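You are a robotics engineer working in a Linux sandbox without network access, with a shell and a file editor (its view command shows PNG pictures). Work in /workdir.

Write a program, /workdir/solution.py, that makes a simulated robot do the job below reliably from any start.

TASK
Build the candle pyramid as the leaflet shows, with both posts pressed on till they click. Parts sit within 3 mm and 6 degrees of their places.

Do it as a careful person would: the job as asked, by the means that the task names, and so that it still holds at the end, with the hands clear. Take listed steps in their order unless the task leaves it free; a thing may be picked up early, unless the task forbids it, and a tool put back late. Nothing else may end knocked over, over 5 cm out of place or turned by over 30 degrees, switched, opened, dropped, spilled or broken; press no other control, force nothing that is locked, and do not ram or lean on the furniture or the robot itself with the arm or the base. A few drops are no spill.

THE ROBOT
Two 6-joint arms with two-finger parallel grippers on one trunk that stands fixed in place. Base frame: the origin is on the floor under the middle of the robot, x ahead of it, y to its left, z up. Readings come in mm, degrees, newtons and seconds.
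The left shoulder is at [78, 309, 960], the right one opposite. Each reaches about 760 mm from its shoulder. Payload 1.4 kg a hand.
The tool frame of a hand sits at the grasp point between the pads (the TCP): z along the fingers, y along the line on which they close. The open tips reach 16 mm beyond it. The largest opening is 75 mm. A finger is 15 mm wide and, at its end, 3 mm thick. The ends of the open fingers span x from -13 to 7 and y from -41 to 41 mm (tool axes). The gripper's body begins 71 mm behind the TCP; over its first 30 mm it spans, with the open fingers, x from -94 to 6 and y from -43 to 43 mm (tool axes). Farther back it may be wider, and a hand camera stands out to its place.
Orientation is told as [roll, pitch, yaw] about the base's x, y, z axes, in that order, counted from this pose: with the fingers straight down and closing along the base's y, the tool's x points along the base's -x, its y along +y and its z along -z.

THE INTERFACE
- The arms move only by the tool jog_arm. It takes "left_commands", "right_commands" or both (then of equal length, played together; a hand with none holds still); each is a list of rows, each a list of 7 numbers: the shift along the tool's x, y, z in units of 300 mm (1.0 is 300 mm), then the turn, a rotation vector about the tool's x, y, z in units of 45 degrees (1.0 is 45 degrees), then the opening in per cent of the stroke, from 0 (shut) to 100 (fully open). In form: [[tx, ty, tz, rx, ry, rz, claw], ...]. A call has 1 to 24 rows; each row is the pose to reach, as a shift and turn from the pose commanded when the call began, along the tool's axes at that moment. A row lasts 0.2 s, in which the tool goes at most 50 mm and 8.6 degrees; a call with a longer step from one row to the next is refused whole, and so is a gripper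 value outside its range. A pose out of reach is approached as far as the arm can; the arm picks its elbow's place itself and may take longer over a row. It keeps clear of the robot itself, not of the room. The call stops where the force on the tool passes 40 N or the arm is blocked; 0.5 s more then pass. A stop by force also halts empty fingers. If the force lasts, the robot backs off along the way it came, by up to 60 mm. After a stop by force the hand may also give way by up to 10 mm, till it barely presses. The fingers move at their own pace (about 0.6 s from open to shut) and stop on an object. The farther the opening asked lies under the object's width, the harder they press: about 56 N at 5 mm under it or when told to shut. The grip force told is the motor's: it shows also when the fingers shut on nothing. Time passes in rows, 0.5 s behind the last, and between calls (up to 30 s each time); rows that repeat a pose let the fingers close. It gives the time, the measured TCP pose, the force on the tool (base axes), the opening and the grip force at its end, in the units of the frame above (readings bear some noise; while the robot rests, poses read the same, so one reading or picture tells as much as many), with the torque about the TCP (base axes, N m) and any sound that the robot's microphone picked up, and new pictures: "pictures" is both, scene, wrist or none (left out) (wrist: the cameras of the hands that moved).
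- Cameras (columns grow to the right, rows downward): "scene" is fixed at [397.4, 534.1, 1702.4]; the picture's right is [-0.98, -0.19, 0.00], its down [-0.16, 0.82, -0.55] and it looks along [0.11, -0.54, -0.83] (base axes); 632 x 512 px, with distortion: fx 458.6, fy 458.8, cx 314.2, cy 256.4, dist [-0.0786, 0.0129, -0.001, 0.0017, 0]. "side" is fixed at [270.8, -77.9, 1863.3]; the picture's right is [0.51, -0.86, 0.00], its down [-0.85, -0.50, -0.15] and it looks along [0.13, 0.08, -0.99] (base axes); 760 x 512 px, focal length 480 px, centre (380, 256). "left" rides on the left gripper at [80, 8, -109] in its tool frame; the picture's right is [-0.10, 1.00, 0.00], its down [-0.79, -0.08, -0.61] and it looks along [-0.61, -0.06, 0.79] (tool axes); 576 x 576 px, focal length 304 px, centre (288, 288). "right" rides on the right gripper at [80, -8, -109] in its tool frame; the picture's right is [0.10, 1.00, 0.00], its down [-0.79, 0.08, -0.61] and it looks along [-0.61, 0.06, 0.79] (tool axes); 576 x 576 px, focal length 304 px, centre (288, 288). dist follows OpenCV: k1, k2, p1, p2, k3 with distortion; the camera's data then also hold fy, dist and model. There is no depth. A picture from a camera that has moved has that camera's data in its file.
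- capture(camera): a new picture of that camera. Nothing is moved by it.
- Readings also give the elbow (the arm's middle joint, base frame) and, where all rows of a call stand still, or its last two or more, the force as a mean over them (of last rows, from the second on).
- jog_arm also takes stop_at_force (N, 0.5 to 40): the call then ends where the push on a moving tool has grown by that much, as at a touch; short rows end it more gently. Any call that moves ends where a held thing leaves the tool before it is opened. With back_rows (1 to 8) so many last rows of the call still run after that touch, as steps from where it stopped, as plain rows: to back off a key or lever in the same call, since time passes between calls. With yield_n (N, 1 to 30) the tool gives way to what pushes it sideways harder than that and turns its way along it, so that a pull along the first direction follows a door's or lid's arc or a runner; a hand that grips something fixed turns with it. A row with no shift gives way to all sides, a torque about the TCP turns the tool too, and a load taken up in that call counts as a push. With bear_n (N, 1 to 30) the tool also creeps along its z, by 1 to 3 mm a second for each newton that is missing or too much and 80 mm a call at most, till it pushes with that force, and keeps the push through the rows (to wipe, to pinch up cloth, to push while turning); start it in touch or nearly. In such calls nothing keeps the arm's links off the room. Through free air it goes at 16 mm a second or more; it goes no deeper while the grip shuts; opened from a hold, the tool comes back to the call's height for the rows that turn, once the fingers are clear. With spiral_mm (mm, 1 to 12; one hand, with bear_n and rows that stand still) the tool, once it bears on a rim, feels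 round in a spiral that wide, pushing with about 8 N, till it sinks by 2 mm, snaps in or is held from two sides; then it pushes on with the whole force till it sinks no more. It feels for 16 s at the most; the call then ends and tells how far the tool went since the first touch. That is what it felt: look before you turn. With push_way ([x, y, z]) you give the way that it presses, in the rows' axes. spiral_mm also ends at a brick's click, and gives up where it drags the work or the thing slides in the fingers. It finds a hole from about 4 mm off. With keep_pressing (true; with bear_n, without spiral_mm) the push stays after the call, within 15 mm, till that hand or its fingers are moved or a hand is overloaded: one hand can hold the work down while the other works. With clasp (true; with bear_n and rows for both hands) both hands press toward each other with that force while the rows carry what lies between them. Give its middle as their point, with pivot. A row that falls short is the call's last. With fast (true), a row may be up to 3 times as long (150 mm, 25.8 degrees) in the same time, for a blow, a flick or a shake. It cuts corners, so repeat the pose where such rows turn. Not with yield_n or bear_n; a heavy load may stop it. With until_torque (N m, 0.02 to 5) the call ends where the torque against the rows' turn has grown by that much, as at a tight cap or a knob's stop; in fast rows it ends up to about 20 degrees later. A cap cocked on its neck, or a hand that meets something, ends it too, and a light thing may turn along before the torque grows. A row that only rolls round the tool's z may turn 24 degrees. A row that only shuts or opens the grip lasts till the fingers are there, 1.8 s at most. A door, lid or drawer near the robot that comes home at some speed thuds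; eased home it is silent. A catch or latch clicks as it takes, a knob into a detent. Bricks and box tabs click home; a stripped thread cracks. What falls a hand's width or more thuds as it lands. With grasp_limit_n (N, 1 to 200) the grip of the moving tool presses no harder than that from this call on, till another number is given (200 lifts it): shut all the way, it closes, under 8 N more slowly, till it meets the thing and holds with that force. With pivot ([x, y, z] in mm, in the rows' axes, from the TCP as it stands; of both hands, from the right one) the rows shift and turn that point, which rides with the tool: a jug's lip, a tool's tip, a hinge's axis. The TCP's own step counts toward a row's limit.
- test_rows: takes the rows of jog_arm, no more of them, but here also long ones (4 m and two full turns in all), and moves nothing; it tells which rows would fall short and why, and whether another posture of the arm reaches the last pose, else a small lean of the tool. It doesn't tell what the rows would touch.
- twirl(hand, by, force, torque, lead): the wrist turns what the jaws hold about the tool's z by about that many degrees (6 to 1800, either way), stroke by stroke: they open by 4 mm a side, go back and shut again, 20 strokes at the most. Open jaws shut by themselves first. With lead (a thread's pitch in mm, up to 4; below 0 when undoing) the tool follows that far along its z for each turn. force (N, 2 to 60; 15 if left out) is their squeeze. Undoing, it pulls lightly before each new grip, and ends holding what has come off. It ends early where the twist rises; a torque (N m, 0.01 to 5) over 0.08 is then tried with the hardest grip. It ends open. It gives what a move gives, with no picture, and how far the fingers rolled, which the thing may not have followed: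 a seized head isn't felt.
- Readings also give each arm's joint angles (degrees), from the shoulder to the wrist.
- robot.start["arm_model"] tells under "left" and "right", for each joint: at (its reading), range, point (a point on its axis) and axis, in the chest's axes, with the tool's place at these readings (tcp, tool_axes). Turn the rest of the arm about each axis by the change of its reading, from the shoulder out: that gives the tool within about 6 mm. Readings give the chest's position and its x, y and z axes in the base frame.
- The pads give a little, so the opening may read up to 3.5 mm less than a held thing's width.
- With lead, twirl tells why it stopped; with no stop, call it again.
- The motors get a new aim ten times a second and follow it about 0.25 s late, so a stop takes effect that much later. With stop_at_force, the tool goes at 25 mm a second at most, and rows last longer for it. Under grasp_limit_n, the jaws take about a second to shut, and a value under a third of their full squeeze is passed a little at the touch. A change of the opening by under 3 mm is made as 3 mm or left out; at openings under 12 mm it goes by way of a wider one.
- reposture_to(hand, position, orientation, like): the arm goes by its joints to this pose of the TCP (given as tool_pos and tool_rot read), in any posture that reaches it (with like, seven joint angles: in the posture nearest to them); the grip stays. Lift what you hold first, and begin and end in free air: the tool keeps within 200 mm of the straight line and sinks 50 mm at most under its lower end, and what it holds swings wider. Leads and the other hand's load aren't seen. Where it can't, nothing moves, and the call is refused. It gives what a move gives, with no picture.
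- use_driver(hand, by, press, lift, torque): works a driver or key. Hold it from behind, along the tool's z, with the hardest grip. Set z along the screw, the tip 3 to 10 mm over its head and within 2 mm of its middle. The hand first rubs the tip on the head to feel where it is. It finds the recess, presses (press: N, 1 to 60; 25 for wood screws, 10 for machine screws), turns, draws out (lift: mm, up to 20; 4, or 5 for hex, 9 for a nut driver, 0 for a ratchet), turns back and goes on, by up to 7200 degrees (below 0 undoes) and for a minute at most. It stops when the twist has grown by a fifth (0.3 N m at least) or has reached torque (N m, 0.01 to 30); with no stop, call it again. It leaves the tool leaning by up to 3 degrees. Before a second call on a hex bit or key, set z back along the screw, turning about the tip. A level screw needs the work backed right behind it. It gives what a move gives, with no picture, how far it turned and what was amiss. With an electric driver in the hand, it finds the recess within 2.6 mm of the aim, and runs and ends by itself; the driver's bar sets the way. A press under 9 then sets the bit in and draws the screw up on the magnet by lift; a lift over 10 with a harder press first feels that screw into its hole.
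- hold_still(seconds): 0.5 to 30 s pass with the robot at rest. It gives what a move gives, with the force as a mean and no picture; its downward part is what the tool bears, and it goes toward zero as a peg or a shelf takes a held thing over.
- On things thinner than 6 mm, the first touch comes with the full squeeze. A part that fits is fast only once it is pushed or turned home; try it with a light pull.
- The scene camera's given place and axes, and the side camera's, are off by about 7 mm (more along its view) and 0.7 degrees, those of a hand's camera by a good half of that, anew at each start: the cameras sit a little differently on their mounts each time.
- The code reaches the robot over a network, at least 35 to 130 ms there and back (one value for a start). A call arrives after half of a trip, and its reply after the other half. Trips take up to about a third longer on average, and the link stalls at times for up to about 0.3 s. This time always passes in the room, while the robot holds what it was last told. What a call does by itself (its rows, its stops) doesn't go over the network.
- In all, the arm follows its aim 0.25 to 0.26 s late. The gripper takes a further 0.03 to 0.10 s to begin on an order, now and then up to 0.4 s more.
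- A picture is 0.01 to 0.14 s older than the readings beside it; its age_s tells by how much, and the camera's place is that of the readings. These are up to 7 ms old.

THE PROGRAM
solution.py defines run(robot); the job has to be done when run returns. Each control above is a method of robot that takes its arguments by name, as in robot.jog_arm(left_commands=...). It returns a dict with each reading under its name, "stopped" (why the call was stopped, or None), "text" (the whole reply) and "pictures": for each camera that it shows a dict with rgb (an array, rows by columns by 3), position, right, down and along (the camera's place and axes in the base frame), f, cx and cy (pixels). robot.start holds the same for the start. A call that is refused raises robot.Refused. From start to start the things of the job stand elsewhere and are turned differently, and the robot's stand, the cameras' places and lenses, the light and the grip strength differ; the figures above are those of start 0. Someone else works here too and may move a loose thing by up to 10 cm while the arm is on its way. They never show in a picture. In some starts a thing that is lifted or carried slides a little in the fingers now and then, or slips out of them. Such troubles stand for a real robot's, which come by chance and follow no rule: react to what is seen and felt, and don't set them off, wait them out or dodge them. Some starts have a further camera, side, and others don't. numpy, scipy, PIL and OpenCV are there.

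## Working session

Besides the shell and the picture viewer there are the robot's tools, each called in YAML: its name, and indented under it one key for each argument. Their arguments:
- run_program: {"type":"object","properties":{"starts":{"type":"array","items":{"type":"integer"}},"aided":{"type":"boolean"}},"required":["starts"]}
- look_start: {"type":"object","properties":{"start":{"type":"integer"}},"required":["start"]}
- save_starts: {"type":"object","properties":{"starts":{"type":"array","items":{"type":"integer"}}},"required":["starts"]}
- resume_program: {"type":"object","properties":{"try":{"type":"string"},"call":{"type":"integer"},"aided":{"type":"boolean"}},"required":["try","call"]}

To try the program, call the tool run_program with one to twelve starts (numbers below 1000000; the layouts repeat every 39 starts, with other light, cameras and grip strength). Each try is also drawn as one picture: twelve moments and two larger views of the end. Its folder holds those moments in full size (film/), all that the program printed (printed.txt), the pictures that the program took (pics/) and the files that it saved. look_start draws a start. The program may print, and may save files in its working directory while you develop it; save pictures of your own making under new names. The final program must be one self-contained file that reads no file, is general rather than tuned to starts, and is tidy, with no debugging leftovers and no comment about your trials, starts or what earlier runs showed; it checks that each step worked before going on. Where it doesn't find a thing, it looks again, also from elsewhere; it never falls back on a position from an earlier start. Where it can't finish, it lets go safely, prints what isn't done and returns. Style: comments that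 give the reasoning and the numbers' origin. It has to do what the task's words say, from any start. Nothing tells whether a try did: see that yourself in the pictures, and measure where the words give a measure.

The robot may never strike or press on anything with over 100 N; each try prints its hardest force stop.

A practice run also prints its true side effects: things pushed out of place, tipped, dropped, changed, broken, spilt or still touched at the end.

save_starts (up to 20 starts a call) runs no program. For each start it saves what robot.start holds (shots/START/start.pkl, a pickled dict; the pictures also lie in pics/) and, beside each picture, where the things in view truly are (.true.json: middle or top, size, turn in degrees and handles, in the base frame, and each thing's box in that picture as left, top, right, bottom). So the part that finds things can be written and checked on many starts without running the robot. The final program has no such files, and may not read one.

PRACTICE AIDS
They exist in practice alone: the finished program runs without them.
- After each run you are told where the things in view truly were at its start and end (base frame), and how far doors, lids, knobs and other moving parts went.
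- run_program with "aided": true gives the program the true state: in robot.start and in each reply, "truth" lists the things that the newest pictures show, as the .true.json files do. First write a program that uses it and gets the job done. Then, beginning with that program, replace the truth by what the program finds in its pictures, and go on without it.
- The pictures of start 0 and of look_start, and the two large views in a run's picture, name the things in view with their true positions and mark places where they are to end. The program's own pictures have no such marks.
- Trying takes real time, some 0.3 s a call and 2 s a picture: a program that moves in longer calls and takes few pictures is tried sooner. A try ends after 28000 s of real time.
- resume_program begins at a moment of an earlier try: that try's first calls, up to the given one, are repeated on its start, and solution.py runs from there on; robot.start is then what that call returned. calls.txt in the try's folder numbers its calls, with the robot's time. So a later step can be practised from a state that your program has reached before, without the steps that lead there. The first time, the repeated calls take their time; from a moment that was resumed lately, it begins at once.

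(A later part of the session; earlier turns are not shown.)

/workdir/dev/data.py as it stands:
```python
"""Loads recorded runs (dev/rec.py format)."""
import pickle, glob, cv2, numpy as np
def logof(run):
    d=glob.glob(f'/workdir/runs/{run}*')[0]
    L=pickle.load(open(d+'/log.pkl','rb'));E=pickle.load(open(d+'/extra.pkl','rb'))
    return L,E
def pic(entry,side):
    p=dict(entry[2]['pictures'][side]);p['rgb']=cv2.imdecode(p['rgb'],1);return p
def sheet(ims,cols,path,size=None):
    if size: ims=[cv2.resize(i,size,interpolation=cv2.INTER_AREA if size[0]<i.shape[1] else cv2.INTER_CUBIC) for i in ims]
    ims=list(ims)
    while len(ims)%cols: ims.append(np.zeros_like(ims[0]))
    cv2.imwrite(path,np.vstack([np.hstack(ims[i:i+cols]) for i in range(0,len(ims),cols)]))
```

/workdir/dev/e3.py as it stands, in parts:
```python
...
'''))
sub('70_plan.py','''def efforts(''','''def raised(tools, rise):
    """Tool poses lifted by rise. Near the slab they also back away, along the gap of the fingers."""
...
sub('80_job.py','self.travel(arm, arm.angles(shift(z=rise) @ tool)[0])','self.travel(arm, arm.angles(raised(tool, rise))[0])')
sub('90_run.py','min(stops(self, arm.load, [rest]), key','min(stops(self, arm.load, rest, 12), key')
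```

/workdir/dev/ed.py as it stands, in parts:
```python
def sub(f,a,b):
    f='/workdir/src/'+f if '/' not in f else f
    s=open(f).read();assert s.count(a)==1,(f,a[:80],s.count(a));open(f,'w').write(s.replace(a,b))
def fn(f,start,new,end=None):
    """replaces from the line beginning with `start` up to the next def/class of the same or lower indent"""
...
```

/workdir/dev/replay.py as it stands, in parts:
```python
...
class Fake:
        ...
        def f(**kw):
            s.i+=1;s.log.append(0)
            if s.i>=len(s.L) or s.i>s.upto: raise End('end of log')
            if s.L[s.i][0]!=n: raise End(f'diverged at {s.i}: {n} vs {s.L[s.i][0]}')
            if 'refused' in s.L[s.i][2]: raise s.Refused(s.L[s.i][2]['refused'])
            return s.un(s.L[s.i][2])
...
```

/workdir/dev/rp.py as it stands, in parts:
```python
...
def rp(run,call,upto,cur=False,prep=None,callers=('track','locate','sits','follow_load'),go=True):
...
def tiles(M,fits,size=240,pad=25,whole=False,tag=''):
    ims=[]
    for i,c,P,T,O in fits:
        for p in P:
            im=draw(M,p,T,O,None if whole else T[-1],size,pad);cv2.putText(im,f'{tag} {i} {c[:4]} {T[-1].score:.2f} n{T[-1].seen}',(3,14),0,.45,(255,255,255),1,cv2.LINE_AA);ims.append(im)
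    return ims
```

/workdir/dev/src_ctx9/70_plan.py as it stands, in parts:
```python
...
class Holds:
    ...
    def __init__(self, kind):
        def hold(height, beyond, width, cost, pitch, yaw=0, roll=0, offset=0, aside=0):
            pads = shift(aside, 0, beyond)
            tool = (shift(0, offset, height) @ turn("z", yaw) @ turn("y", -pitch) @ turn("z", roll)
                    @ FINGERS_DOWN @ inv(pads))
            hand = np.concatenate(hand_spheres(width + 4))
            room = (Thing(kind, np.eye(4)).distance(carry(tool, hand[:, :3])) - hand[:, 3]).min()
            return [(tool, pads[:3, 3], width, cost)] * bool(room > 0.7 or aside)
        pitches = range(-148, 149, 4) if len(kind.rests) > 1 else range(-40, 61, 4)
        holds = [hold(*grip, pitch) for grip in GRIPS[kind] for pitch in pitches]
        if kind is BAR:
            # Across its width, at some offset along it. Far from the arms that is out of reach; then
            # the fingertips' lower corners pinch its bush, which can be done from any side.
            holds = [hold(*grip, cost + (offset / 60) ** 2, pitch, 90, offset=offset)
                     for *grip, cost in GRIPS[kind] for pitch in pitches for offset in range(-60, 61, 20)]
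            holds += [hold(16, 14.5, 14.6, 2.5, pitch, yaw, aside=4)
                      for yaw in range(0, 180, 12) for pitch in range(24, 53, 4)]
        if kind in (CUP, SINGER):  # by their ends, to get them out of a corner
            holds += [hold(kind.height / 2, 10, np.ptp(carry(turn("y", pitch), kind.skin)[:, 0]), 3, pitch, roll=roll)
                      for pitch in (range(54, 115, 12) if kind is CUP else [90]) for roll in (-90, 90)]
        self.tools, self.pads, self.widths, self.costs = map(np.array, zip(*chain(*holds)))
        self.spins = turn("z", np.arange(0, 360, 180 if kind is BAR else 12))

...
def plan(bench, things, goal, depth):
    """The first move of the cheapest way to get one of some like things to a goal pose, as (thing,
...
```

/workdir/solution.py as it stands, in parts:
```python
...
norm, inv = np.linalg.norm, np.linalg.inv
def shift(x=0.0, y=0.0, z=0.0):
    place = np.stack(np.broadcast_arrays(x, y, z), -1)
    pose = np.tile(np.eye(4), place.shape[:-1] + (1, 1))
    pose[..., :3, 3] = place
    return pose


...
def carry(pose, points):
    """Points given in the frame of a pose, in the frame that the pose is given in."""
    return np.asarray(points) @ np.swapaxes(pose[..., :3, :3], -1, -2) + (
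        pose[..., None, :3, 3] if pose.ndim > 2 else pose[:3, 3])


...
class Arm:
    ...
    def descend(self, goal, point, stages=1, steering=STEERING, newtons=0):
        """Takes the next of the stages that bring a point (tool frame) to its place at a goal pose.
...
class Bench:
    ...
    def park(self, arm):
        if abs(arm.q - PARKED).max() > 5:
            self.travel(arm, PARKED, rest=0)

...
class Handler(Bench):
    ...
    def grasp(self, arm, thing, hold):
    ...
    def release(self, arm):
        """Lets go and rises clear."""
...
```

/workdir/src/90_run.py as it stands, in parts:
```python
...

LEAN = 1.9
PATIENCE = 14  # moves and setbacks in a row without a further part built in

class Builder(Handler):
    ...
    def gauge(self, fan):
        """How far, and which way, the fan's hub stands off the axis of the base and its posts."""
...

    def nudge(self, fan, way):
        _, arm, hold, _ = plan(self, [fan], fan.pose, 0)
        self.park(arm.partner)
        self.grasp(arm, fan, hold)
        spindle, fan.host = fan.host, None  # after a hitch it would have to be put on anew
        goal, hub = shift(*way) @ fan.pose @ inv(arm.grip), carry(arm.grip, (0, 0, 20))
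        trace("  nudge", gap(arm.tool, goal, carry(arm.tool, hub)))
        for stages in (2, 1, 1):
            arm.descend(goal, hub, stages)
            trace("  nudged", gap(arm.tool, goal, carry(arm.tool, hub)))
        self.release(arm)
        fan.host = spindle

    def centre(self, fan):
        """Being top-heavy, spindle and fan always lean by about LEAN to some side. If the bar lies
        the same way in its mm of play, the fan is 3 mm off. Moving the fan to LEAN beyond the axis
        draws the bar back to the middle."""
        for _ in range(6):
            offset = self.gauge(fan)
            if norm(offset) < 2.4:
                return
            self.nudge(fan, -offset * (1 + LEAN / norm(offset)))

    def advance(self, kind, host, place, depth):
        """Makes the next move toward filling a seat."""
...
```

```bash
cd /workdir; for d in runs/041_*; do echo $d; grep -E "GAUGE|HITCH" $d/trace.txt | cut -c1-150; done
```

```text
runs/041_start284
315 GAUGE first [2.0 -1.4 -0.0] 2.42 [3.0 -1.0] [1.0 -1.0] [1.0 -1.0]
336 GAUGE fix0.6 [0.7 1.3 -0.0] 1.52 [1.0 2.0] [0.0 1.0] [0.0 1.0]
360 GAUGE spoil [-1.9 1.7 -0.0] 2.53 [-2.0 2.0] [-1.0 1.0] [-1.0 1.0]
383 GAUGE fix1.9 [1.6 1.2 -0.0] 1.95 [2.0 1.0] [1.0 0.0] [1.0 0.0]
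405 GAUGE spoil [2.0 0.8 -0.0] 2.11 [3.0 1.0] [1.0 0.0] [1.0 0.0]
427 GAUGE fix1.9 [0.7 1.5 -0.0] 1.64 [1.0 2.0] [0.0 1.0] [0.0 1.0]
runs/041_start293
215 HITCH the right arm stopped: the bar has slipped out
398 GAUGE first [-1.5 -2.1 -0.0] 2.56 [-2.0 -2.0] [-1.0 -1.0] [-1.0 -2.0]
420 GAUGE fix1.2 [1.6 2.2 -0.0] 2.68 [1.0 2.0] [0.0 0.0] [0.0 0.0]
442 GAUGE fix0.6 [-1.7 -1.6 0.0] 2.37 [-2.0 -2.0] [-1.0 -1.0] [-1.0 -1.0]
463 GAUGE fix1.9 [1.8 2.2 -0.0] 2.88 [1.0 2.0] [0.0 0.0] [0.0 0.0]
runs/041_start294
189 HITCH the bar is not where it was
372 GAUGE first [1.3 -1.7 -0.0] 2.14 [2.0 -2.0] [0.0 -1.0] [1.0 -1.0]
396 GAUGE spoil [1.9 -1.7 0.0] 2.50 [2.0 -1.0] [0.0 -1.0] [1.0 -1.0]
418 GAUGE fix1.9 [-0.5 2.4 0.0] 2.50 [-1.0 3.0] [0.0 1.0] [0.0 1.0]
441 GAUGE fix1.9 [1.5 -0.6 -0.0] 1.60 [2.0 0.0] [1.0 0.0] [1.0 0.0]
463 GAUGE spoil [-2.3 0.4 0.0] 2.33 [-2.0 0.0] [-1.0 0.0] [-1.0 0.0]
485 GAUGE fix1.9 [2.3 -0.1 -0.0] 2.29 [2.0 0.0] [1.0 0.0] [1.0 0.0]
runs/041_start296
306 GAUGE first [-2.0 -0.8 -0.0] 2.18 [-2.0 -1.0] [-1.0 0.0] [-1.0 -1.0]
328 GAUGE spoil [-3.0 0.7 -0.0] 3.09 [-3.0 1.0] [-1.0 0.0] [-1.0 0.0]
350 GAUGE fix1.9 [0.6 -1.3 -0.0] 1.48 [1.0 -2.0] [0.0 -1.0] [1.0 -1.0]
372 GAUGE spoil [1.3 -2.3 -0.0] 2.66 [1.0 -3.0] [0.0 -1.0] [1.0 -1.0]
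395 GAUGE fix1.9 [-0.8 1.6 0.0] 1.73 [0.0 1.0] [0.0 0.0] [0.0 1.0]
418 GAUGE spoil [1.2 -1.4 -0.0] 1.82 [2.0 -2.0] [0.0 -1.0] [1.0 -1.0]
440 GAUGE fix1.2 [1.4 0.7 -0.0] 1.56 [1.0 0.0] [0.0 0.0] [1.0 0.0]
runs/041_start299
316 GAUGE first [-1.4 -1.5 0.0] 2.05 [-1.0 -1.0] [0.0 0.0] [0.0 0.0]
339 GAUGE spoil [2.0 -1.8 -0.0] 2.74 [2.0 -2.0] [1.0 0.0] [1.0 -1.0]
363 GAUGE fix0.6 [-1.9 1.5 -0.0] 2.42 [-2.0 2.0] [0.0 1.0] [-1.0 1.0]
387 GAUGE fix0.6 [-1.5 1.3 0.0] 1.98 [-1.0 2.0] [0.0 1.0] [0.0 1.0]
410 GAUGE spoil [-1.7 2.5 0.0] 3.02 [-2.0 3.0] [-1.0 1.0] [0.0 1.0]
432 GAUGE fix0.6 [1.4 -1.7 -0.0] 2.20 [2.0 -2.0] [1.0 0.0] [1.0 -1.0]
runs/041_start302
316 GAUGE first [0.7 -1.6 -0.0] 1.76 [1.0 -1.0] [0.0 0.0] [1.0 0.0]
338 GAUGE spoil [1.2 1.7 -0.0] 2.07 [2.0 2.0] [1.0 1.0] [1.0 2.0]
361 GAUGE fix1.9 [-2.3 -0.1 -0.0] 2.28 [-2.0 -1.0] [0.0 0.0] [-1.0 0.0]
385 GAUGE fix0.6 [-1.5 -1.6 -0.0] 2.14 [-1.0 -1.0] [0.0 0.0] [-1.0 -1.0]
407 GAUGE spoil [-2.2 -2.0 -0.0] 2.97 [-2.0 -2.0] [0.0 0.0] [-1.0 0.0]
430 GAUGE fix1.2 [1.7 1.9 -0.0] 2.60 [2.0 3.0] [1.0 1.0] [1.0 1.0]
runs/041_start306
200 HITCH the fingers missed the bar
381 GAUGE first [1.7 -1.7 -0.0] 2.39 [2.0 -2.0] [1.0 -1.0] [1.0 -1.0]
405 GAUGE fix1.9 [-2.3 1.6 0.0] 2.84 [-2.0 2.0] [-1.0 1.0] [-1.0 1.0]
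431 GAUGE fix0.6 [2.0 -2.2 0.0] 2.97 [2.0 -2.0] [1.0 -1.0] [1.0 -1.0]
456 GAUGE fix1.2 [-2.6 0.7 0.0] 2.69 [-2.0 1.0] [-1.0 0.0] [-1.0 1.0]
runs/041_start308
193 HITCH the fingers missed the bar
366 GAUGE first [1.3 0.5 -0.0] 1.42 [2.0 0.0] [0.0 0.0] [1.0 0.0]
391 GAUGE spoil [1.1 2.4 -0.0] 2.63 [2.0 3.0] [1.0 0.0] [0.0 1.0]
416 GAUGE fix1.9 [1.2 -0.7 0.0] 1.33 [1.0 -1.0] [0.0 -1.0] [0.0 -1.0]
438 GAUGE spoil [1.9 1.7 0.0] 2.59 [2.0 1.0] [1.0 0.0] [1.0 0.0]
459 GAUGE fix1.9 [0.4 0.9 0.0] 1.02 [1.0 0.0] [0.0 -1.0] [0.0 0.0]
482 GAUGE spoil [1.1 -2.0 -0.0] 2.27 [2.0 -3.0] [0.0 -1.0] [1.0 -1.0]
490 HITCH the fan is not where it was
546 GAUGE first [1.4 -2.2 -0.0] 2.58 [2.0 -3.0] [0.0 -1.0] [1.0 -1.0]
571 GAUGE fix1.2 [-1.1 2.6 0.0] 2.80 [-1.0 2.0] [-1.0 1.0] [-1.0 1.0]
596 GAUGE fix1.9 [1.5 -0.4 0.0] 1.57 [1.0 -1.0] [0.0 -1.0] [0.0 -1.0]
622 GAUGE spoil [1.2 2.4 -0.0] 2.71 [2.0 2.0] [1.0 0.0] [0.0 1.0]
645 GAUGE fix1.2 [1.7 -1.1 0.0] 2.04 [1.0 -1.0] [0.0 -1.0] [1.0 -1.0]
runs/041_start309
359 GAUGE first [-1.4 -1.8 0.0] 2.30 [-1.0 -1.0] [0.0 0.0] [0.0 0.0]
381 GAUGE fix0.6 [1.6 1.2 -0.0] 1.99 [2.0 2.0] [1.0 1.0] [1.0 1.0]
403 GAUGE spoil [2.0 -1.2 -0.0] 2.32 [2.0 -2.0] [1.0 0.0] [1.0 0.0]
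425 GAUGE fix1.2 [-2.6 -1.9 -0.0] 3.24 [-2.0 -1.0] [0.0 0.0] [-1.0 0.0]
448 GAUGE fix0.6 [-1.3 1.2 -0.0] 1.72 [-1.0 1.0] [0.0 0.0] [0.0 1.0]
runs/041_start311
245 HITCH the right arm stopped: stopped in row 7 (right hand): the held thing left the tool; the commanded pose is now the measured one
347 GAUGE first [1.8 0.8 -0.0] 1.97 [2.0 1.0] [1.0 0.0] [1.0 1.0]
375 GAUGE spoil [1.0 2.1 0.0] 2.34 [2.0 2.0] [1.0 1.0] [1.0 1.0]
397 GAUGE fix1.9 [-1.8 -1.8 -0.0] 2.55 [-2.0 -2.0] [-1.0 0.0] [-1.0 -1.0]
419 GAUGE fix0.6 [2.0 1.0 -0.0] 2.21 [2.0 1.0] [1.0 0.0] [1.0 1.0]
443 GAUGE fix1.9 [-1.6 -1.8 -0.0] 2.35 [-2.0 -2.0] [0.0 0.0] [-1.0 -1.0]
```

```bash
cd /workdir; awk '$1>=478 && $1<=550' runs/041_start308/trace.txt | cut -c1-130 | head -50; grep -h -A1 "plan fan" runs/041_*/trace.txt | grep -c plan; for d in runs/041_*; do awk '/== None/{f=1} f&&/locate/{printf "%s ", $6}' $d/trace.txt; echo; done
```

```text
482   track 0.60
482   gauge [-1.5 1.7 233.0] 0.73 241 20
482 GAUGE spoil [1.1 -2.0 -0.0] 2.27 [2.0 -3.0] [0.0 -1.0] [1.0 -1.0]
482 plan fan [528.2 55.9 973.0] 1.33 1.35
487   locate [-0.2 1.4 0.5] 0.59 973.48
490   locate [-1.9 0.8 -0.7] 0.25 972.83
490 HITCH the fan is not where it was
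533   turn 0.00 1.57
533   track 0.67
539   turn 0 0.19
539   track 0.64
539   sits turntable [0.1 0.4 0.1] 0.04 0.66 522
539   sits fan [0.1 -0.2 0.1] 1.94 0.72 208
539   sits post [-0.1 0.2 -0.4] 0.24 0.59 340
539   sits post [1.1 -0.2 -1.0] 1.49 0.68 184
539   sits spindle [0.1 0.2 -0.0] 0.26 0.74 46
539   sits bar [-0.0 0.6 0.1] 0.09 0.74 244
539   stock candle [-0.0 0.7 0.3] 0.70 219
539   stock candle [-0.1 1.0 0.0] 0.68 225
539   stock candle [0.1 0.1 0.2] 0.72 217
539   stock candle [-0.6 0.5 0.4] 0.72 221
539   stock singer [0.9 1.5 -2.6] 0.65 698
539   stock singer [0.8 0.3 -0.7] 0.64 687
539   stock singer [0.8 0.2 -0.3] 0.67 665
539   stock cup [-0.3 1.0 -0.3] 0.69 505
539   stock cup [-0.2 0.6 0.2] 0.69 579
539   stock cup [-0.1 -0.4 0.1] 0.73 578
539   stock cup [0.7 1.4 -1.3] 0.68 588
539 == None call 539
546   track 0.62
546   gauge [-1.7 1.9 233.3] 0.74 234 67
546 GAUGE first [1.4 -2.2 -0.0] 2.58 [2.0 -3.0] [0.0 -1.0] [1.0 -1.0]
546 plan fan [528.4 57.4 973.3] 1.51 2.14
550   locate [1.2 -1.4 -0.2] 0.61 973.13
60
0.55 0.51 0.58 0.51 0.53 0.50 0.52 0.50 0.57 0.49 
0.58 0.50 0.59 0.55 0.58 0.55 
0.58 0.53 0.60 0.54 0.60 0.49 0.59 0.54 0.61 0.50 
0.65 0.55 0.61 0.58 0.65 0.56 0.64 0.55 0.62 0.56 0.62 0.55 
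0.63 0.57 0.62 0.60 0.62 0.61 0.62 0.58 0.63 0.54 
0.64 0.54 0.59 0.59 0.64 0.60 0.63 0.57 0.61 0.53 
0.58 0.50 0.61 0.53 0.68 0.50 
0.67 0.63 0.62 0.58 0.61 0.60 0.62 0.60 0.60 0.61 0.59 0.25 0.61 0.54 0.55 0.56 0.59 0.33 0.57 0.55 
0.56 0.57 0.56 0.56 0.58 0.53 0.60 0.55 
0.58 0.52 0.61 0.54 0.61 0.59 0.61 0.53 
```

```bash
cd /workdir; ls runs/041_start308/pics | sed -n '/^48[5-9]/p;/^49[0-1]/p;/^60[0-9]/p' | head -20; awk '$1>=596 && $1<=612' runs/041_start308/trace.txt | cut -c1-130; cat dev/r21.py 2>/dev/null | head -20
```

```text
485_right.json
485_right.png
489_left.json
489_left.png
602_right.json
602_right.png
605_right.json
605_right.png
596   track 0.63
596   gauge [-1.6 0.2 233.1] 0.70 200 116
596 GAUGE fix1.9 [1.5 -0.4 0.0] 1.57 [1.0 -1.0] [0.0 -1.0] [0.0 -1.0]
596 plan fan [528.7 59.4 973.7] 0.90 2.16
602   locate [-1.4 0.6 0.2] 0.59 973.87
605   locate [-1.8 -0.3 -0.9] 0.33 972.99
606   at [2.2 -0.4 4.0 -0.3 -1.0 -0.0]
607   at [-0.1 0.6 1.6 -0.1 -0.2 -0.2]
609   width 16.80 17.20
609   nudge [1.3 4.5 -0.0 -0.2 -0.0 0.0]
610   nudged [0.2 2.8 -0.5 -0.3 0.2 -0.2]
611   nudged [0.2 0.8 -0.6 -0.8 0.2 -0.6]
612   nudged [0.5 0.5 -0.2 -0.9 0.2 -0.6]
from rp import *
from data import sheet
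M=rp('037_start293',82,95,callers=('locate',))
print([(f[0],round(f[3][0].score,2)) for f in M.FITS])
sheet(tiles(M,M.FITS,380,60),3,'/workdir/v/x.png')
for i in range(82,96):
    n,kw,r=M.L[i]
    print(i,n,r.get('right_width'),r.get('stopped'),[(t['centre'],t['tilt']) for t in r.get('truth',[]) if t['name'] in('brass candle cup',) and t['centre'][1]<220])
```

```bash
cd /workdir/dev; cat > r23.py <<'EOF'
from rp import *
from data import sheet
M=rp('041_start308',480,492,callers=('locate',))
print([(f[0],round(f[3][0].score,2)) for f in M.FITS])
sheet(tiles(M,M.FITS[-2:],450,10),2,'/workdir/v/x.png')
EOF
timeout 500 python r23.py 2>&1 | tail -5
```

```text
    o = g('first')
  File "/workdir/runs/041_start308/solution.py", line 1961, in g
    T = {t['name']: np.array(t['centre']) for r in self.robot.log[-2:] for t in r[2].get('truth', [])}
                                                                                ~^^^
TypeError: 'int' object is not subscriptable
```

View /workdir/v/x.png

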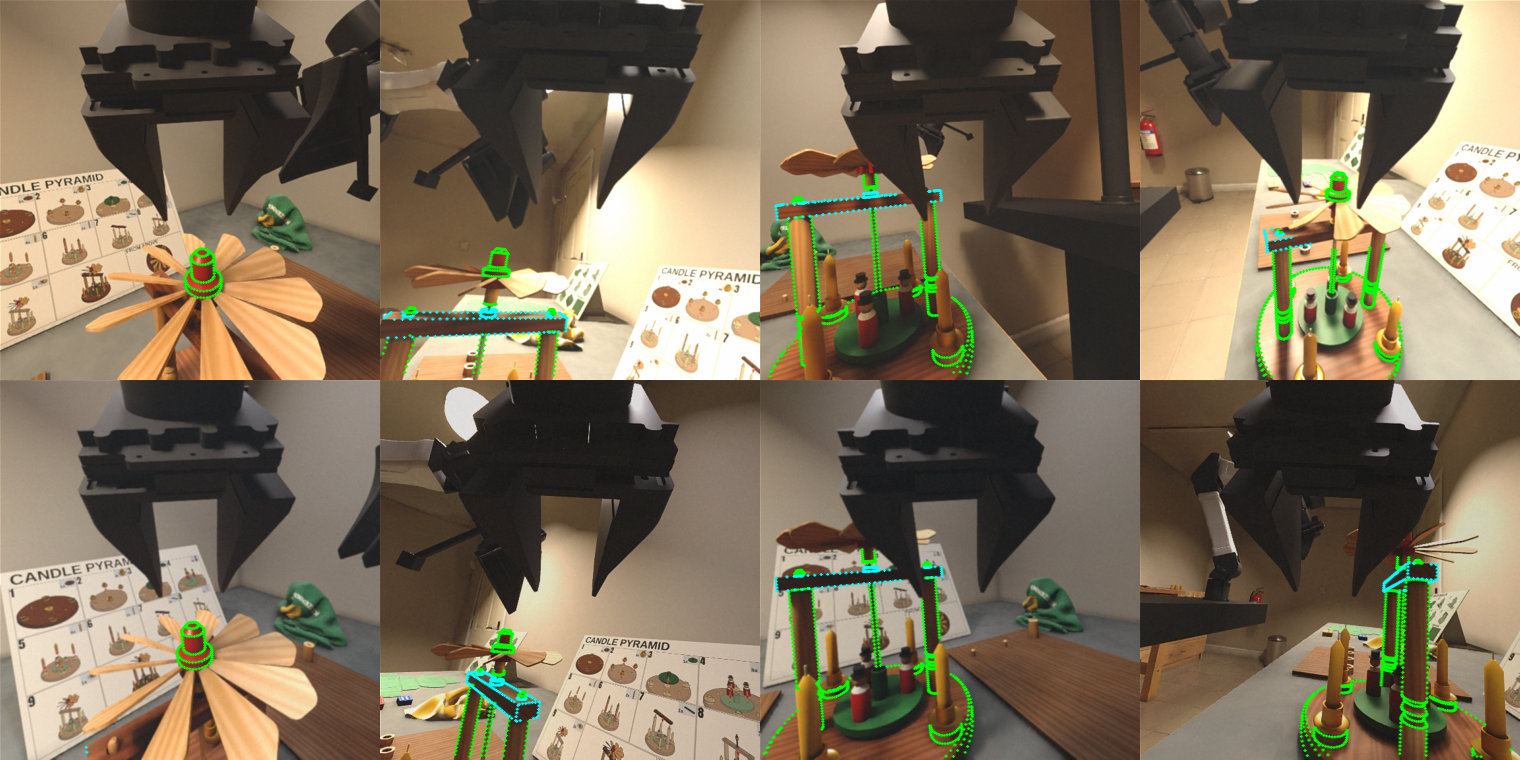

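```bash
cd /workdir/runs/041_start308; ls pics | awk -F_ '$1>=483 && $1<=494' | grep png; grep -nE "^ *(48[6-9]|49[0-1])\b" calls.txt | cut -c1-120; python - <<'EOF'
import cv2,glob,numpy as np
fs=[f for f in sorted(glob.glob('pics/*.png')) if int(f[5:8]) in (487,488,489,490,602,605)]
print(fs)
cv2.imwrite('/workdir/v/x.png',np.hstack([cv2.imread(f)[130:480,120:460] for f in fs]))
EOF
```

```text
485_right.png
489_left.png
492_left.png
486:486 989.7 s jog_arm
487:487 989.8 s capture
488:488 992.1 s jog_arm
489:489 993.5 s jog_arm
490:490 993.6 s capture
491:491 994.5 s jog_arm
['pics/489_left.png', 'pics/602_right.png', 'pics/605_right.png']
```

View /workdir/v/x.png

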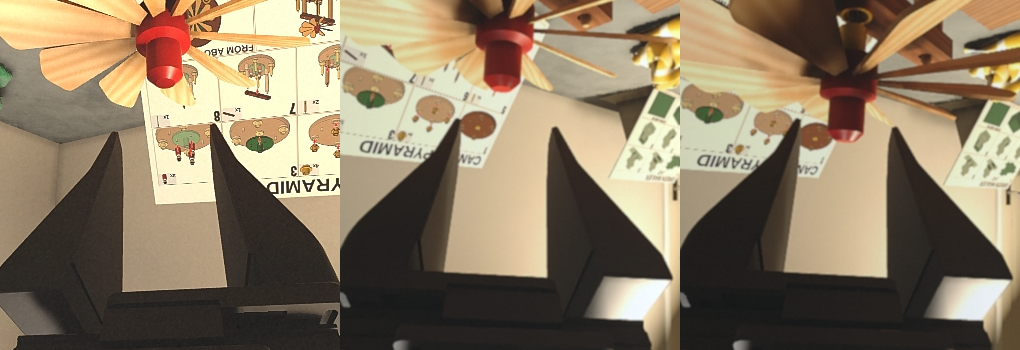

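```bash
cd /workdir; for d in runs/040_* runs/041_*; do echo "== $d"; awk '/== bar/{f=1} /== spindle/{f=0} f' $d/trace.txt | grep -E "plan|tilt|locate| at |width|HITCH" | cut -c1-100 | awk '{printf "%s;", $0} END{print ""}' | sed 's/  */ /g' | cut -c1-900; done | grep -B1 "14.60" | cut -c1-900
```

```text
== runs/040_start304
581 plan bar [503.3 -255.1 758.5] 0.68 3.44;581 right tilt 36.00 ;587 locate [0.2 -0.1 -0.1] 0.62 758.39;590 locate [0.1 0.0 -0.1] 0.58 758.31;591 at [-0.9 0.0 -1.6 0.2 0.3 0.2];593 width 14.70 14.60;
--
== runs/041_start306
186 plan bar [456.3 -157.8 758.9] 0.79 3.30;186 left tilt 32.00 ;193 locate [-0.0 1.8 -0.3] 0.55 758.64;196 locate [0.3 0.1 -0.3] 0.56 758.33;197 at [-0.2 -0.0 -2.1 -0.3 0.8 -0.3];199 width 0.00 14.60;200 HITCH the fingers missed the bar;255 plan bar [454.1 -153.1 758.3] 0.22 3.60;255 left tilt 32.00 ;261 locate [-0.6 -2.9 -0.3] 0.47 757.98;264 locate [-0.0 0.4 -0.8] 0.54 757.16;265 at [0.1 -2.1 -1.4 -0.2 -0.5 -0.1];267 width 23.70 24.00;
== runs/041_start308
179 plan bar [503.9 -206.3 759.1] 1.40 4.12;179 right tilt 40.00 ;185 locate [0.6 1.8 -1.4] 0.56 757.72;188 locate [-0.3 0.8 -0.8] 0.48 756.94;189 at [-2.2 0.4 -2.2 -0.3 0.8 -0.1];190 at [-0.3 0.3 0.8 -0.4 0.3 -0.1];192 width 22.80 14.60;193 HITCH the fingers missed the bar;247 plan bar [513.4 -192.3 757.8] 0.28 3.90;247 right tilt 40.00 ;252 locate [1.0 1.2 0.1] 0.59 757.96;255 locate [-0.3 0.8 -0.7] 0.53 757.28;256 at [-3.0 0.5 -2.7 -0.8 0.6 0.0];257 at [1.1 0.4 0.3 -1.0 -0.5 -0.1];259 width 23.40 24.00;
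```

```bash
cd /workdir; for d in runs/03[1-7]_* runs/04*; do [ -f $d/trace.txt ] || continue; awk -v d=$(basename $d) '/== bar/{f=1} /== spindle/{f=0} f' $d/trace.txt | grep -E "plan|tilt|width|HITCH" | awk -v d=$(basename $d) 'BEGIN{printf "%s L%d:", d, substr(d,10)%39} /plan/{printf " | c%s", $NF} /tilt/{printf " t%d%s", $4, $5} /width/{printf " w%s/%s", $3,$4} /HITCH/{printf " <%s %s %s %s %s>", $4,$5,$6,$7,$8} END{print ""}'; done | grep -E "14.60|c[3-9]|<"
```

```text
031_start0 L0: | c3.69 t40 w14.60/14.60
031_start18 L18: | c5.56 t52 w14.60/14.60 <right arm cannot reach along> <bar is missing  > <bar is missing  > <bar is missing  > <bar is missing  > <bar is missing  > <bar is missing  > <bar is missing  > t12
034_start174 L18: | c5.38 t52 w14.60/14.60
034_start193 L37: | c4.94 t52 w14.70/14.60
035_start180 L24: | c3.97 t40 w23.00/24.00
035_start213 L18: | c5.56 t52 w14.80/14.60
035_start223 L28: | c4.32 t44 w0.00/14.60 <fingers missed the bar > | c4.77 t52 w14.70/14.60
035_start232 L37: | c4.93 t52 w14.60/14.60
036_start253 L19: | c3.47 t36 w14.60/14.60
036_start266 L32: | c2.44 t32 <bar is not where it> | c1.35 t24 w23.20/24.00
037_start278 L5: | c3.54 t36 w0.00/14.60 <fingers missed the bar > | c3.52 t40 w23.40/24.00
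037_start280 L7: | c4.02 t40 w14.80/14.60
037_start281 L8: | c3.97 t36 w14.80/14.60 <right arm stopped: the bar> | c4.42 t40 w22.90/24.00
037_start285 L12: | c3.22 t32 w0.00/14.60 <fingers missed the bar > | c3.05 t40 w23.00/24.00
037_start287 L14: | c3.45 t44 w23.20/24.00
040_start296 L23: | c3.99 t44 w22.90/24.00
040_start304 L31: | c3.44 t36 w14.70/14.60
040_start308 L35: | c3.80 t44 w23.20/24.00
041_start293 L20: | c1.73 t24 w23.20/24.00 <right arm stopped: the bar> | c1.84 t16 w23.20/24.00
041_start294 L21: | c2.88 t32 <bar is not where it> | c2.57 t32 w23.70/24.00
041_start296 L23: | c3.51 t40 w23.20/24.00
041_start306 L33: | c3.30 t32 w0.00/14.60 <fingers missed the bar > | c3.60 t32 w23.70/24.00
041_start308 L35: | c4.12 t40 w22.80/14.60 <fingers missed the bar > | c3.90 t40 w23.40/24.00
```

```bash
cd /workdir; for d in runs/03[4-7]_* runs/04*; do [ -f $d/trace.txt ] || continue; awk '/== bar/{f=1} /== spindle/{f=0} f' $d/trace.txt | grep -E "plan|tilt|locate| at |width|HITCH" | awk -v d=$(basename $d) '/plan/{s=d} /tilt/{s=s" "$2" t"$4} /locate/{z=$NF} / at /{s=s" at"$3" "$4" "$5} /width/{if($4=="14.60") print s, "z",z,"w",$3}'; done
```

```text
034_start174 right t52.00 at[-1.2 -0.6 -0.7 z 0.66 w 14.60
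034_start193 right t52.00 at[-1.3 -1.4 -2.0 z 0.59 w 14.70
035_start213 right t52.00 at[-0.9 -1.3 -1.9 z 758.25 w 14.80
035_start223 right t44.00 at[-3.0 -0.4 -1.7 at[-1.3 -1.3 -0.1 z 758.79 w 0.00
035_start223 left t52.00 at[1.2 -0.3 -1.4 z 758.79 w 14.70
035_start232 right t52.00 at[-0.5 -0.4 -1.7 z 756.59 w 14.60
036_start253 right t36.00 at[-2.0 -1.0 -3.1 at[-2.0 -0.2 -1.8 z 756.18 w 14.60
037_start278 right t36.00 at[-1.3 -0.5 -1.7 z 758.70 w 0.00
037_start280 right t40.00 at[-0.6 -0.5 -2.1 z 757.40 w 14.80
037_start281 right t36.00 at[-0.6 0.7 -1.9 z 757.73 w 14.80
037_start285 right t32.00 at[-2.8 -0.3 -2.3 at[-2.5 -0.7 -0.7 z 757.87 w 0.00
040_start304 right t36.00 at[-0.9 0.0 -1.6 z 758.31 w 14.70
041_start306 left t32.00 at[-0.2 -0.0 -2.1 z 758.33 w 0.00
041_start308 right t40.00 at[-2.2 0.4 -2.2 at[-0.3 0.3 0.8 z 756.94 w 22.80
```

```bash
cd /workdir/dev; cat > /tmp/e.py <<'EOF'
from ed import *
sub('70_plan.py','hold(16, 14.5, 14.6, 2.5, pitch, yaw, aside=4)','hold(15.4, 14.5, 14.6, 3.5, pitch, yaw, aside=4)')
sub('90_run.py','LEAN = 1.9\n','')
fn('90_run.py','    def nudge(','''    def nudge(self, fan, way):
        """Takes the fan by its hub where it sits, and moves it sideways."""
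        _, arm, hold, _ = plan(self, [fan], fan.pose, 0)
        self.park(arm.partner)
        self.grasp(arm, fan, hold)
        spindle, fan.host = fan.host, None  # after a hitch it would have to be put on anew
        goal, hub = shift(*way) @ fan.pose @ inv(arm.grip), carry(arm.grip, (0, 0, 20))
        for stages in (2, 1, 1):
            arm.descend(goal, hub, stages)
        self.release(arm)
        fan.host = spindle
''')
fn('90_run.py','    def centre(','''    def centre(self, fan):
        """Being top-heavy, the fan leans as far as the play of spindle and bar lets it, which is
        1.5 to 3 mm, by how they come to rest. As long as that is within the gauge's error of the
        task's 3 mm, it is tipped over to the other side, to where it draws the bar back."""
        offset = self.gauge(fan)
        for _ in range(5):
            if norm(offset) > 2.4:
                self.nudge(fan, -1.7 * offset)
                offset = self.gauge(fan)
        print(f"The fan's hub stands {norm(offset):.1f} mm off the pyramid's axis.")
''')
EOF
PYTHONPATH=. python /tmp/e.py; cd ..; python dev/build.py final; awk 'length>100{print FILENAME": "FNR": "length": "$0}' solution.py
```

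```text
1930 lines
solution.py: 160: 101:         self.load = self.hold = self.grip = None  # what is held, how, and its pose in the tool frame
solution.py: 220: 103:                 hand=self.side, position=pose[:3, 3].tolist(), like=np.insert(self.aim, 2, 0).tolist(),
solution.py: 221: 102:                 orientation=Rotation.from_matrix(pose[:3, :3]).as_euler("xyz", degrees=True).tolist())
solution.py: 300: 101:         weights = np.array([1, 1, 1, 0, 0, 1.2 * steering[5]])  # a degree of yaw is 1.2 mm at a post
solution.py: 315: 103:         """Pushes down for half a second. The robot ends a hard push as blocked, which does no harm."""
solution.py: 409: 101:             circle(radius, 6 + int(radius / 2.5), z) + (x, y, 0) for x, y, z0, z1, r0, slope in cones
solution.py: 419: 101:         """Points of a circle, each with its tangent and the normals of the faces that meet there."""
solution.py: 430: 105:                 edges.append([(middle + axes[i] * size * part, axes[i] * a * b, a * axes[j], b * axes[k])
solution.py: 438: 105:         convex = (np.cross(first, second) * tangents).sum(1) * np.where(self.period == 180, 0, 1) <= 1e-9
solution.py: 467: 103: SINGER = Kind("singer", [lathe((9.5, 0), (8.8, 28.5), (5, 33.5), (6.8, 37.5), (6.4, 43.5), (8.4, 43.5),
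solution.py: 489: 103:                    lathe((83, 0), (83, 11), drawn=False)], "red", marks=[18, 30], patch=10, props=[10])
solution.py: 521: 104:             a, b, c = dx * dx + dy * dy - dr * dr, px * dx + py * dy - r * dr, px * px + py * py - r * r
solution.py: 548: 107:     return [np.array(group) for group in (finger, np.multiply(finger, (1, -1, 1, 1)), body, wrist, camera)]
solution.py: 606: 103:         return local[..., :2] / np.maximum(local[..., 2:], 1) * self.focal + self.centre, local[..., 2]
solution.py: 644: 103:         best = np.arange(len(pixels)), (peak * slope * np.exp(-0.5 * (places / spread) ** 2)).argmax(1)
solution.py: 734: 101:         [hues(each, points[each.shows(points, [base])]) for each in pictures if each.arm is arm]), 0)
solution.py: 745: 111:             ayes[shown] += norm((hues(picture, points[shown]) - picture.arm.grey - middle) / width, axis=1) < 1
solution.py: 760: 102:         tips.append(list((blob[blob[:, 1] < blob[:, 1].min() + 3 * zoom].mean(0) + 0.5) / zoom - 0.5))
solution.py: 820: 101:         # A patch of the right size stands out from its surroundings; a cloth of that colour doesn't.
solution.py: 852: 103:     shares = [ayes.sum() / (views.sum() + 1) / 0.2, 400 / distance, (2 * bare + 4) / (seen + 4) / 0.75]
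solution.py: 859: 106:     cameras = [([each], each.pose, (1, 1, 0.5, 0.1, 0.1, 0.1)) for each in pictures] * (len(pictures) > 1)
solution.py: 975: 102:         room = np.minimum((np.minimum(np.minimum(slab, shoulders), y - self.wall) - radii).min(1), 30)
solution.py: 1049: 111:         allowed &= (carry(tools, [(0, 0, 0), (-94, 0, -85)]) @ (1, 0, -0.58) < self.back - 0.58 * TABLE).all(1)
solution.py: 1069: 115:             merits *= 0.1 + norm(np.cross(eyes - target, beside - target), axis=1) / ranges / norm(beside - target)
solution.py: 1178: 106:                 if match.score > passing + 2 * doubt and lean(match.pose) < 10 and vacant(match.middle()):
solution.py: 1182: 105:         doubtful = [match for match in matches if match.score < passing + doubt or lean(match.pose) > 10]
solution.py: 1202: 117:             ayes, views = votes(pictures, GROUND.reshape(-1, 3) + (0, 0, height - GROUND_LEVEL), colour, self.things)
solution.py: 1203: 106:             shares.append(cv2.GaussianBlur((ayes / (views + 0.3)).reshape(GROUND.shape[:2]), (0, 0), 0.8))
solution.py: 1207: 107:         strange = cv2.morphologyEx(np.uint8(~(table | tray | hidden)), cv2.MORPH_OPEN, np.ones((5, 5))) > 0
solution.py: 1211: 109:         rims = np.concatenate([thing.middle() + circle(thing.kind.radius + 25, 16) for thing in self.things])
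solution.py: 1215: 104:         self.room = 3 * sum(distance_transform_edt(among & ~strange & level) for level in (tray, ~tray))
solution.py: 1253: 101:             # Across its width, at some offset along it. Far from the arms that is out of reach; then
solution.py: 1256: 106:                      for *grip, cost in GRIPS[kind] for pitch in pitches for offset in range(-60, 61, 20)]
solution.py: 1260: 118:             holds += [hold(kind.height / 2, 10, np.ptp(carry(turn("y", pitch), kind.skin)[:, 0]), 3, pitch, roll=roll)
solution.py: 1261: 103:                       for pitch in (range(54, 115, 12) if kind is CUP else [90]) for roll in (-90, 90)]
solution.py: 1286: 101:     """Tool poses lifted by rise. Near the slab they also back away, along the gap of the fingers."""
solution.py: 1297: 103:     slack = np.min([q - LOWEST, HIGHEST - q, high - LOWEST, HIGHEST - high], 0) / (8, 8, 25, 8, 20, 12)
solution.py: 1298: 106:     costs = 2 * (np.maximum(1 - slack, 0) ** 2).sum(1) + ((q[:, 4] - 90) / 70) ** 2 + (q[:, 5] / 130) ** 2
solution.py: 1308: 107:                 costs[pick] += 3 * np.maximum(1 - things / 14, 0) ** 2 + np.maximum(1 - ground / 4, 0) ** 2
solution.py: 1310: 101:                 costs[pick] += np.where((things < -1.5) | (ground < -3), np.inf, 15 * (things < 2.5))
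solution.py: 1335: 106:     places = GROUND[::4, ::4][bench.room[::4, ::4] > (thing.extent() if tilt else thing.kind.radius) + 12]
solution.py: 1344: 102:             for yaw in range(0, 360, 45) if tilt else range(0, 180, 30) if thing.kind is BAR else [0]:
solution.py: 1431: 102:             mapped = np.mean(self.floor[cell(foot + circle(11, 12))] == level)  # 0.5 at a tray's edge
solution.py: 1508: 101:         if merits[best] < 0.56 or thing.kind is SPINDLE:  # a thin rod fits fairly well one width off
solution.py: 1511: 104:             trials.sort(key=lambda trial: -snap(pictures, trial, others, 16, plane=pads @ turn("x", 90))
solution.py: 1544: 101:         frame = [thing for thing in self.built() if thing.kind in (BASE, POST, BAR) or thing is host]
solution.py: 1575: 104:         self.travel(arm, arm.before(shift(z=depth + 4 + 8 * (thing.kind is SPINDLE)) @ self.aimed, 3.2))
solution.py: 1846: 103:         trials = [Thing(BASE, shift(x, y) @ start) for x, y in product(range(-120, 121, 24), repeat=2)]
solution.py: 1847: 110:         for trial in sorted(trials, key=lambda trial: -snap(pictures, trial, [], 12))[:4] if pictures else []:
solution.py: 1912: 105:                         self.put_down(arm, min(stops(self, arm.load, tilt, 12), key=lambda pose: efforts(
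```

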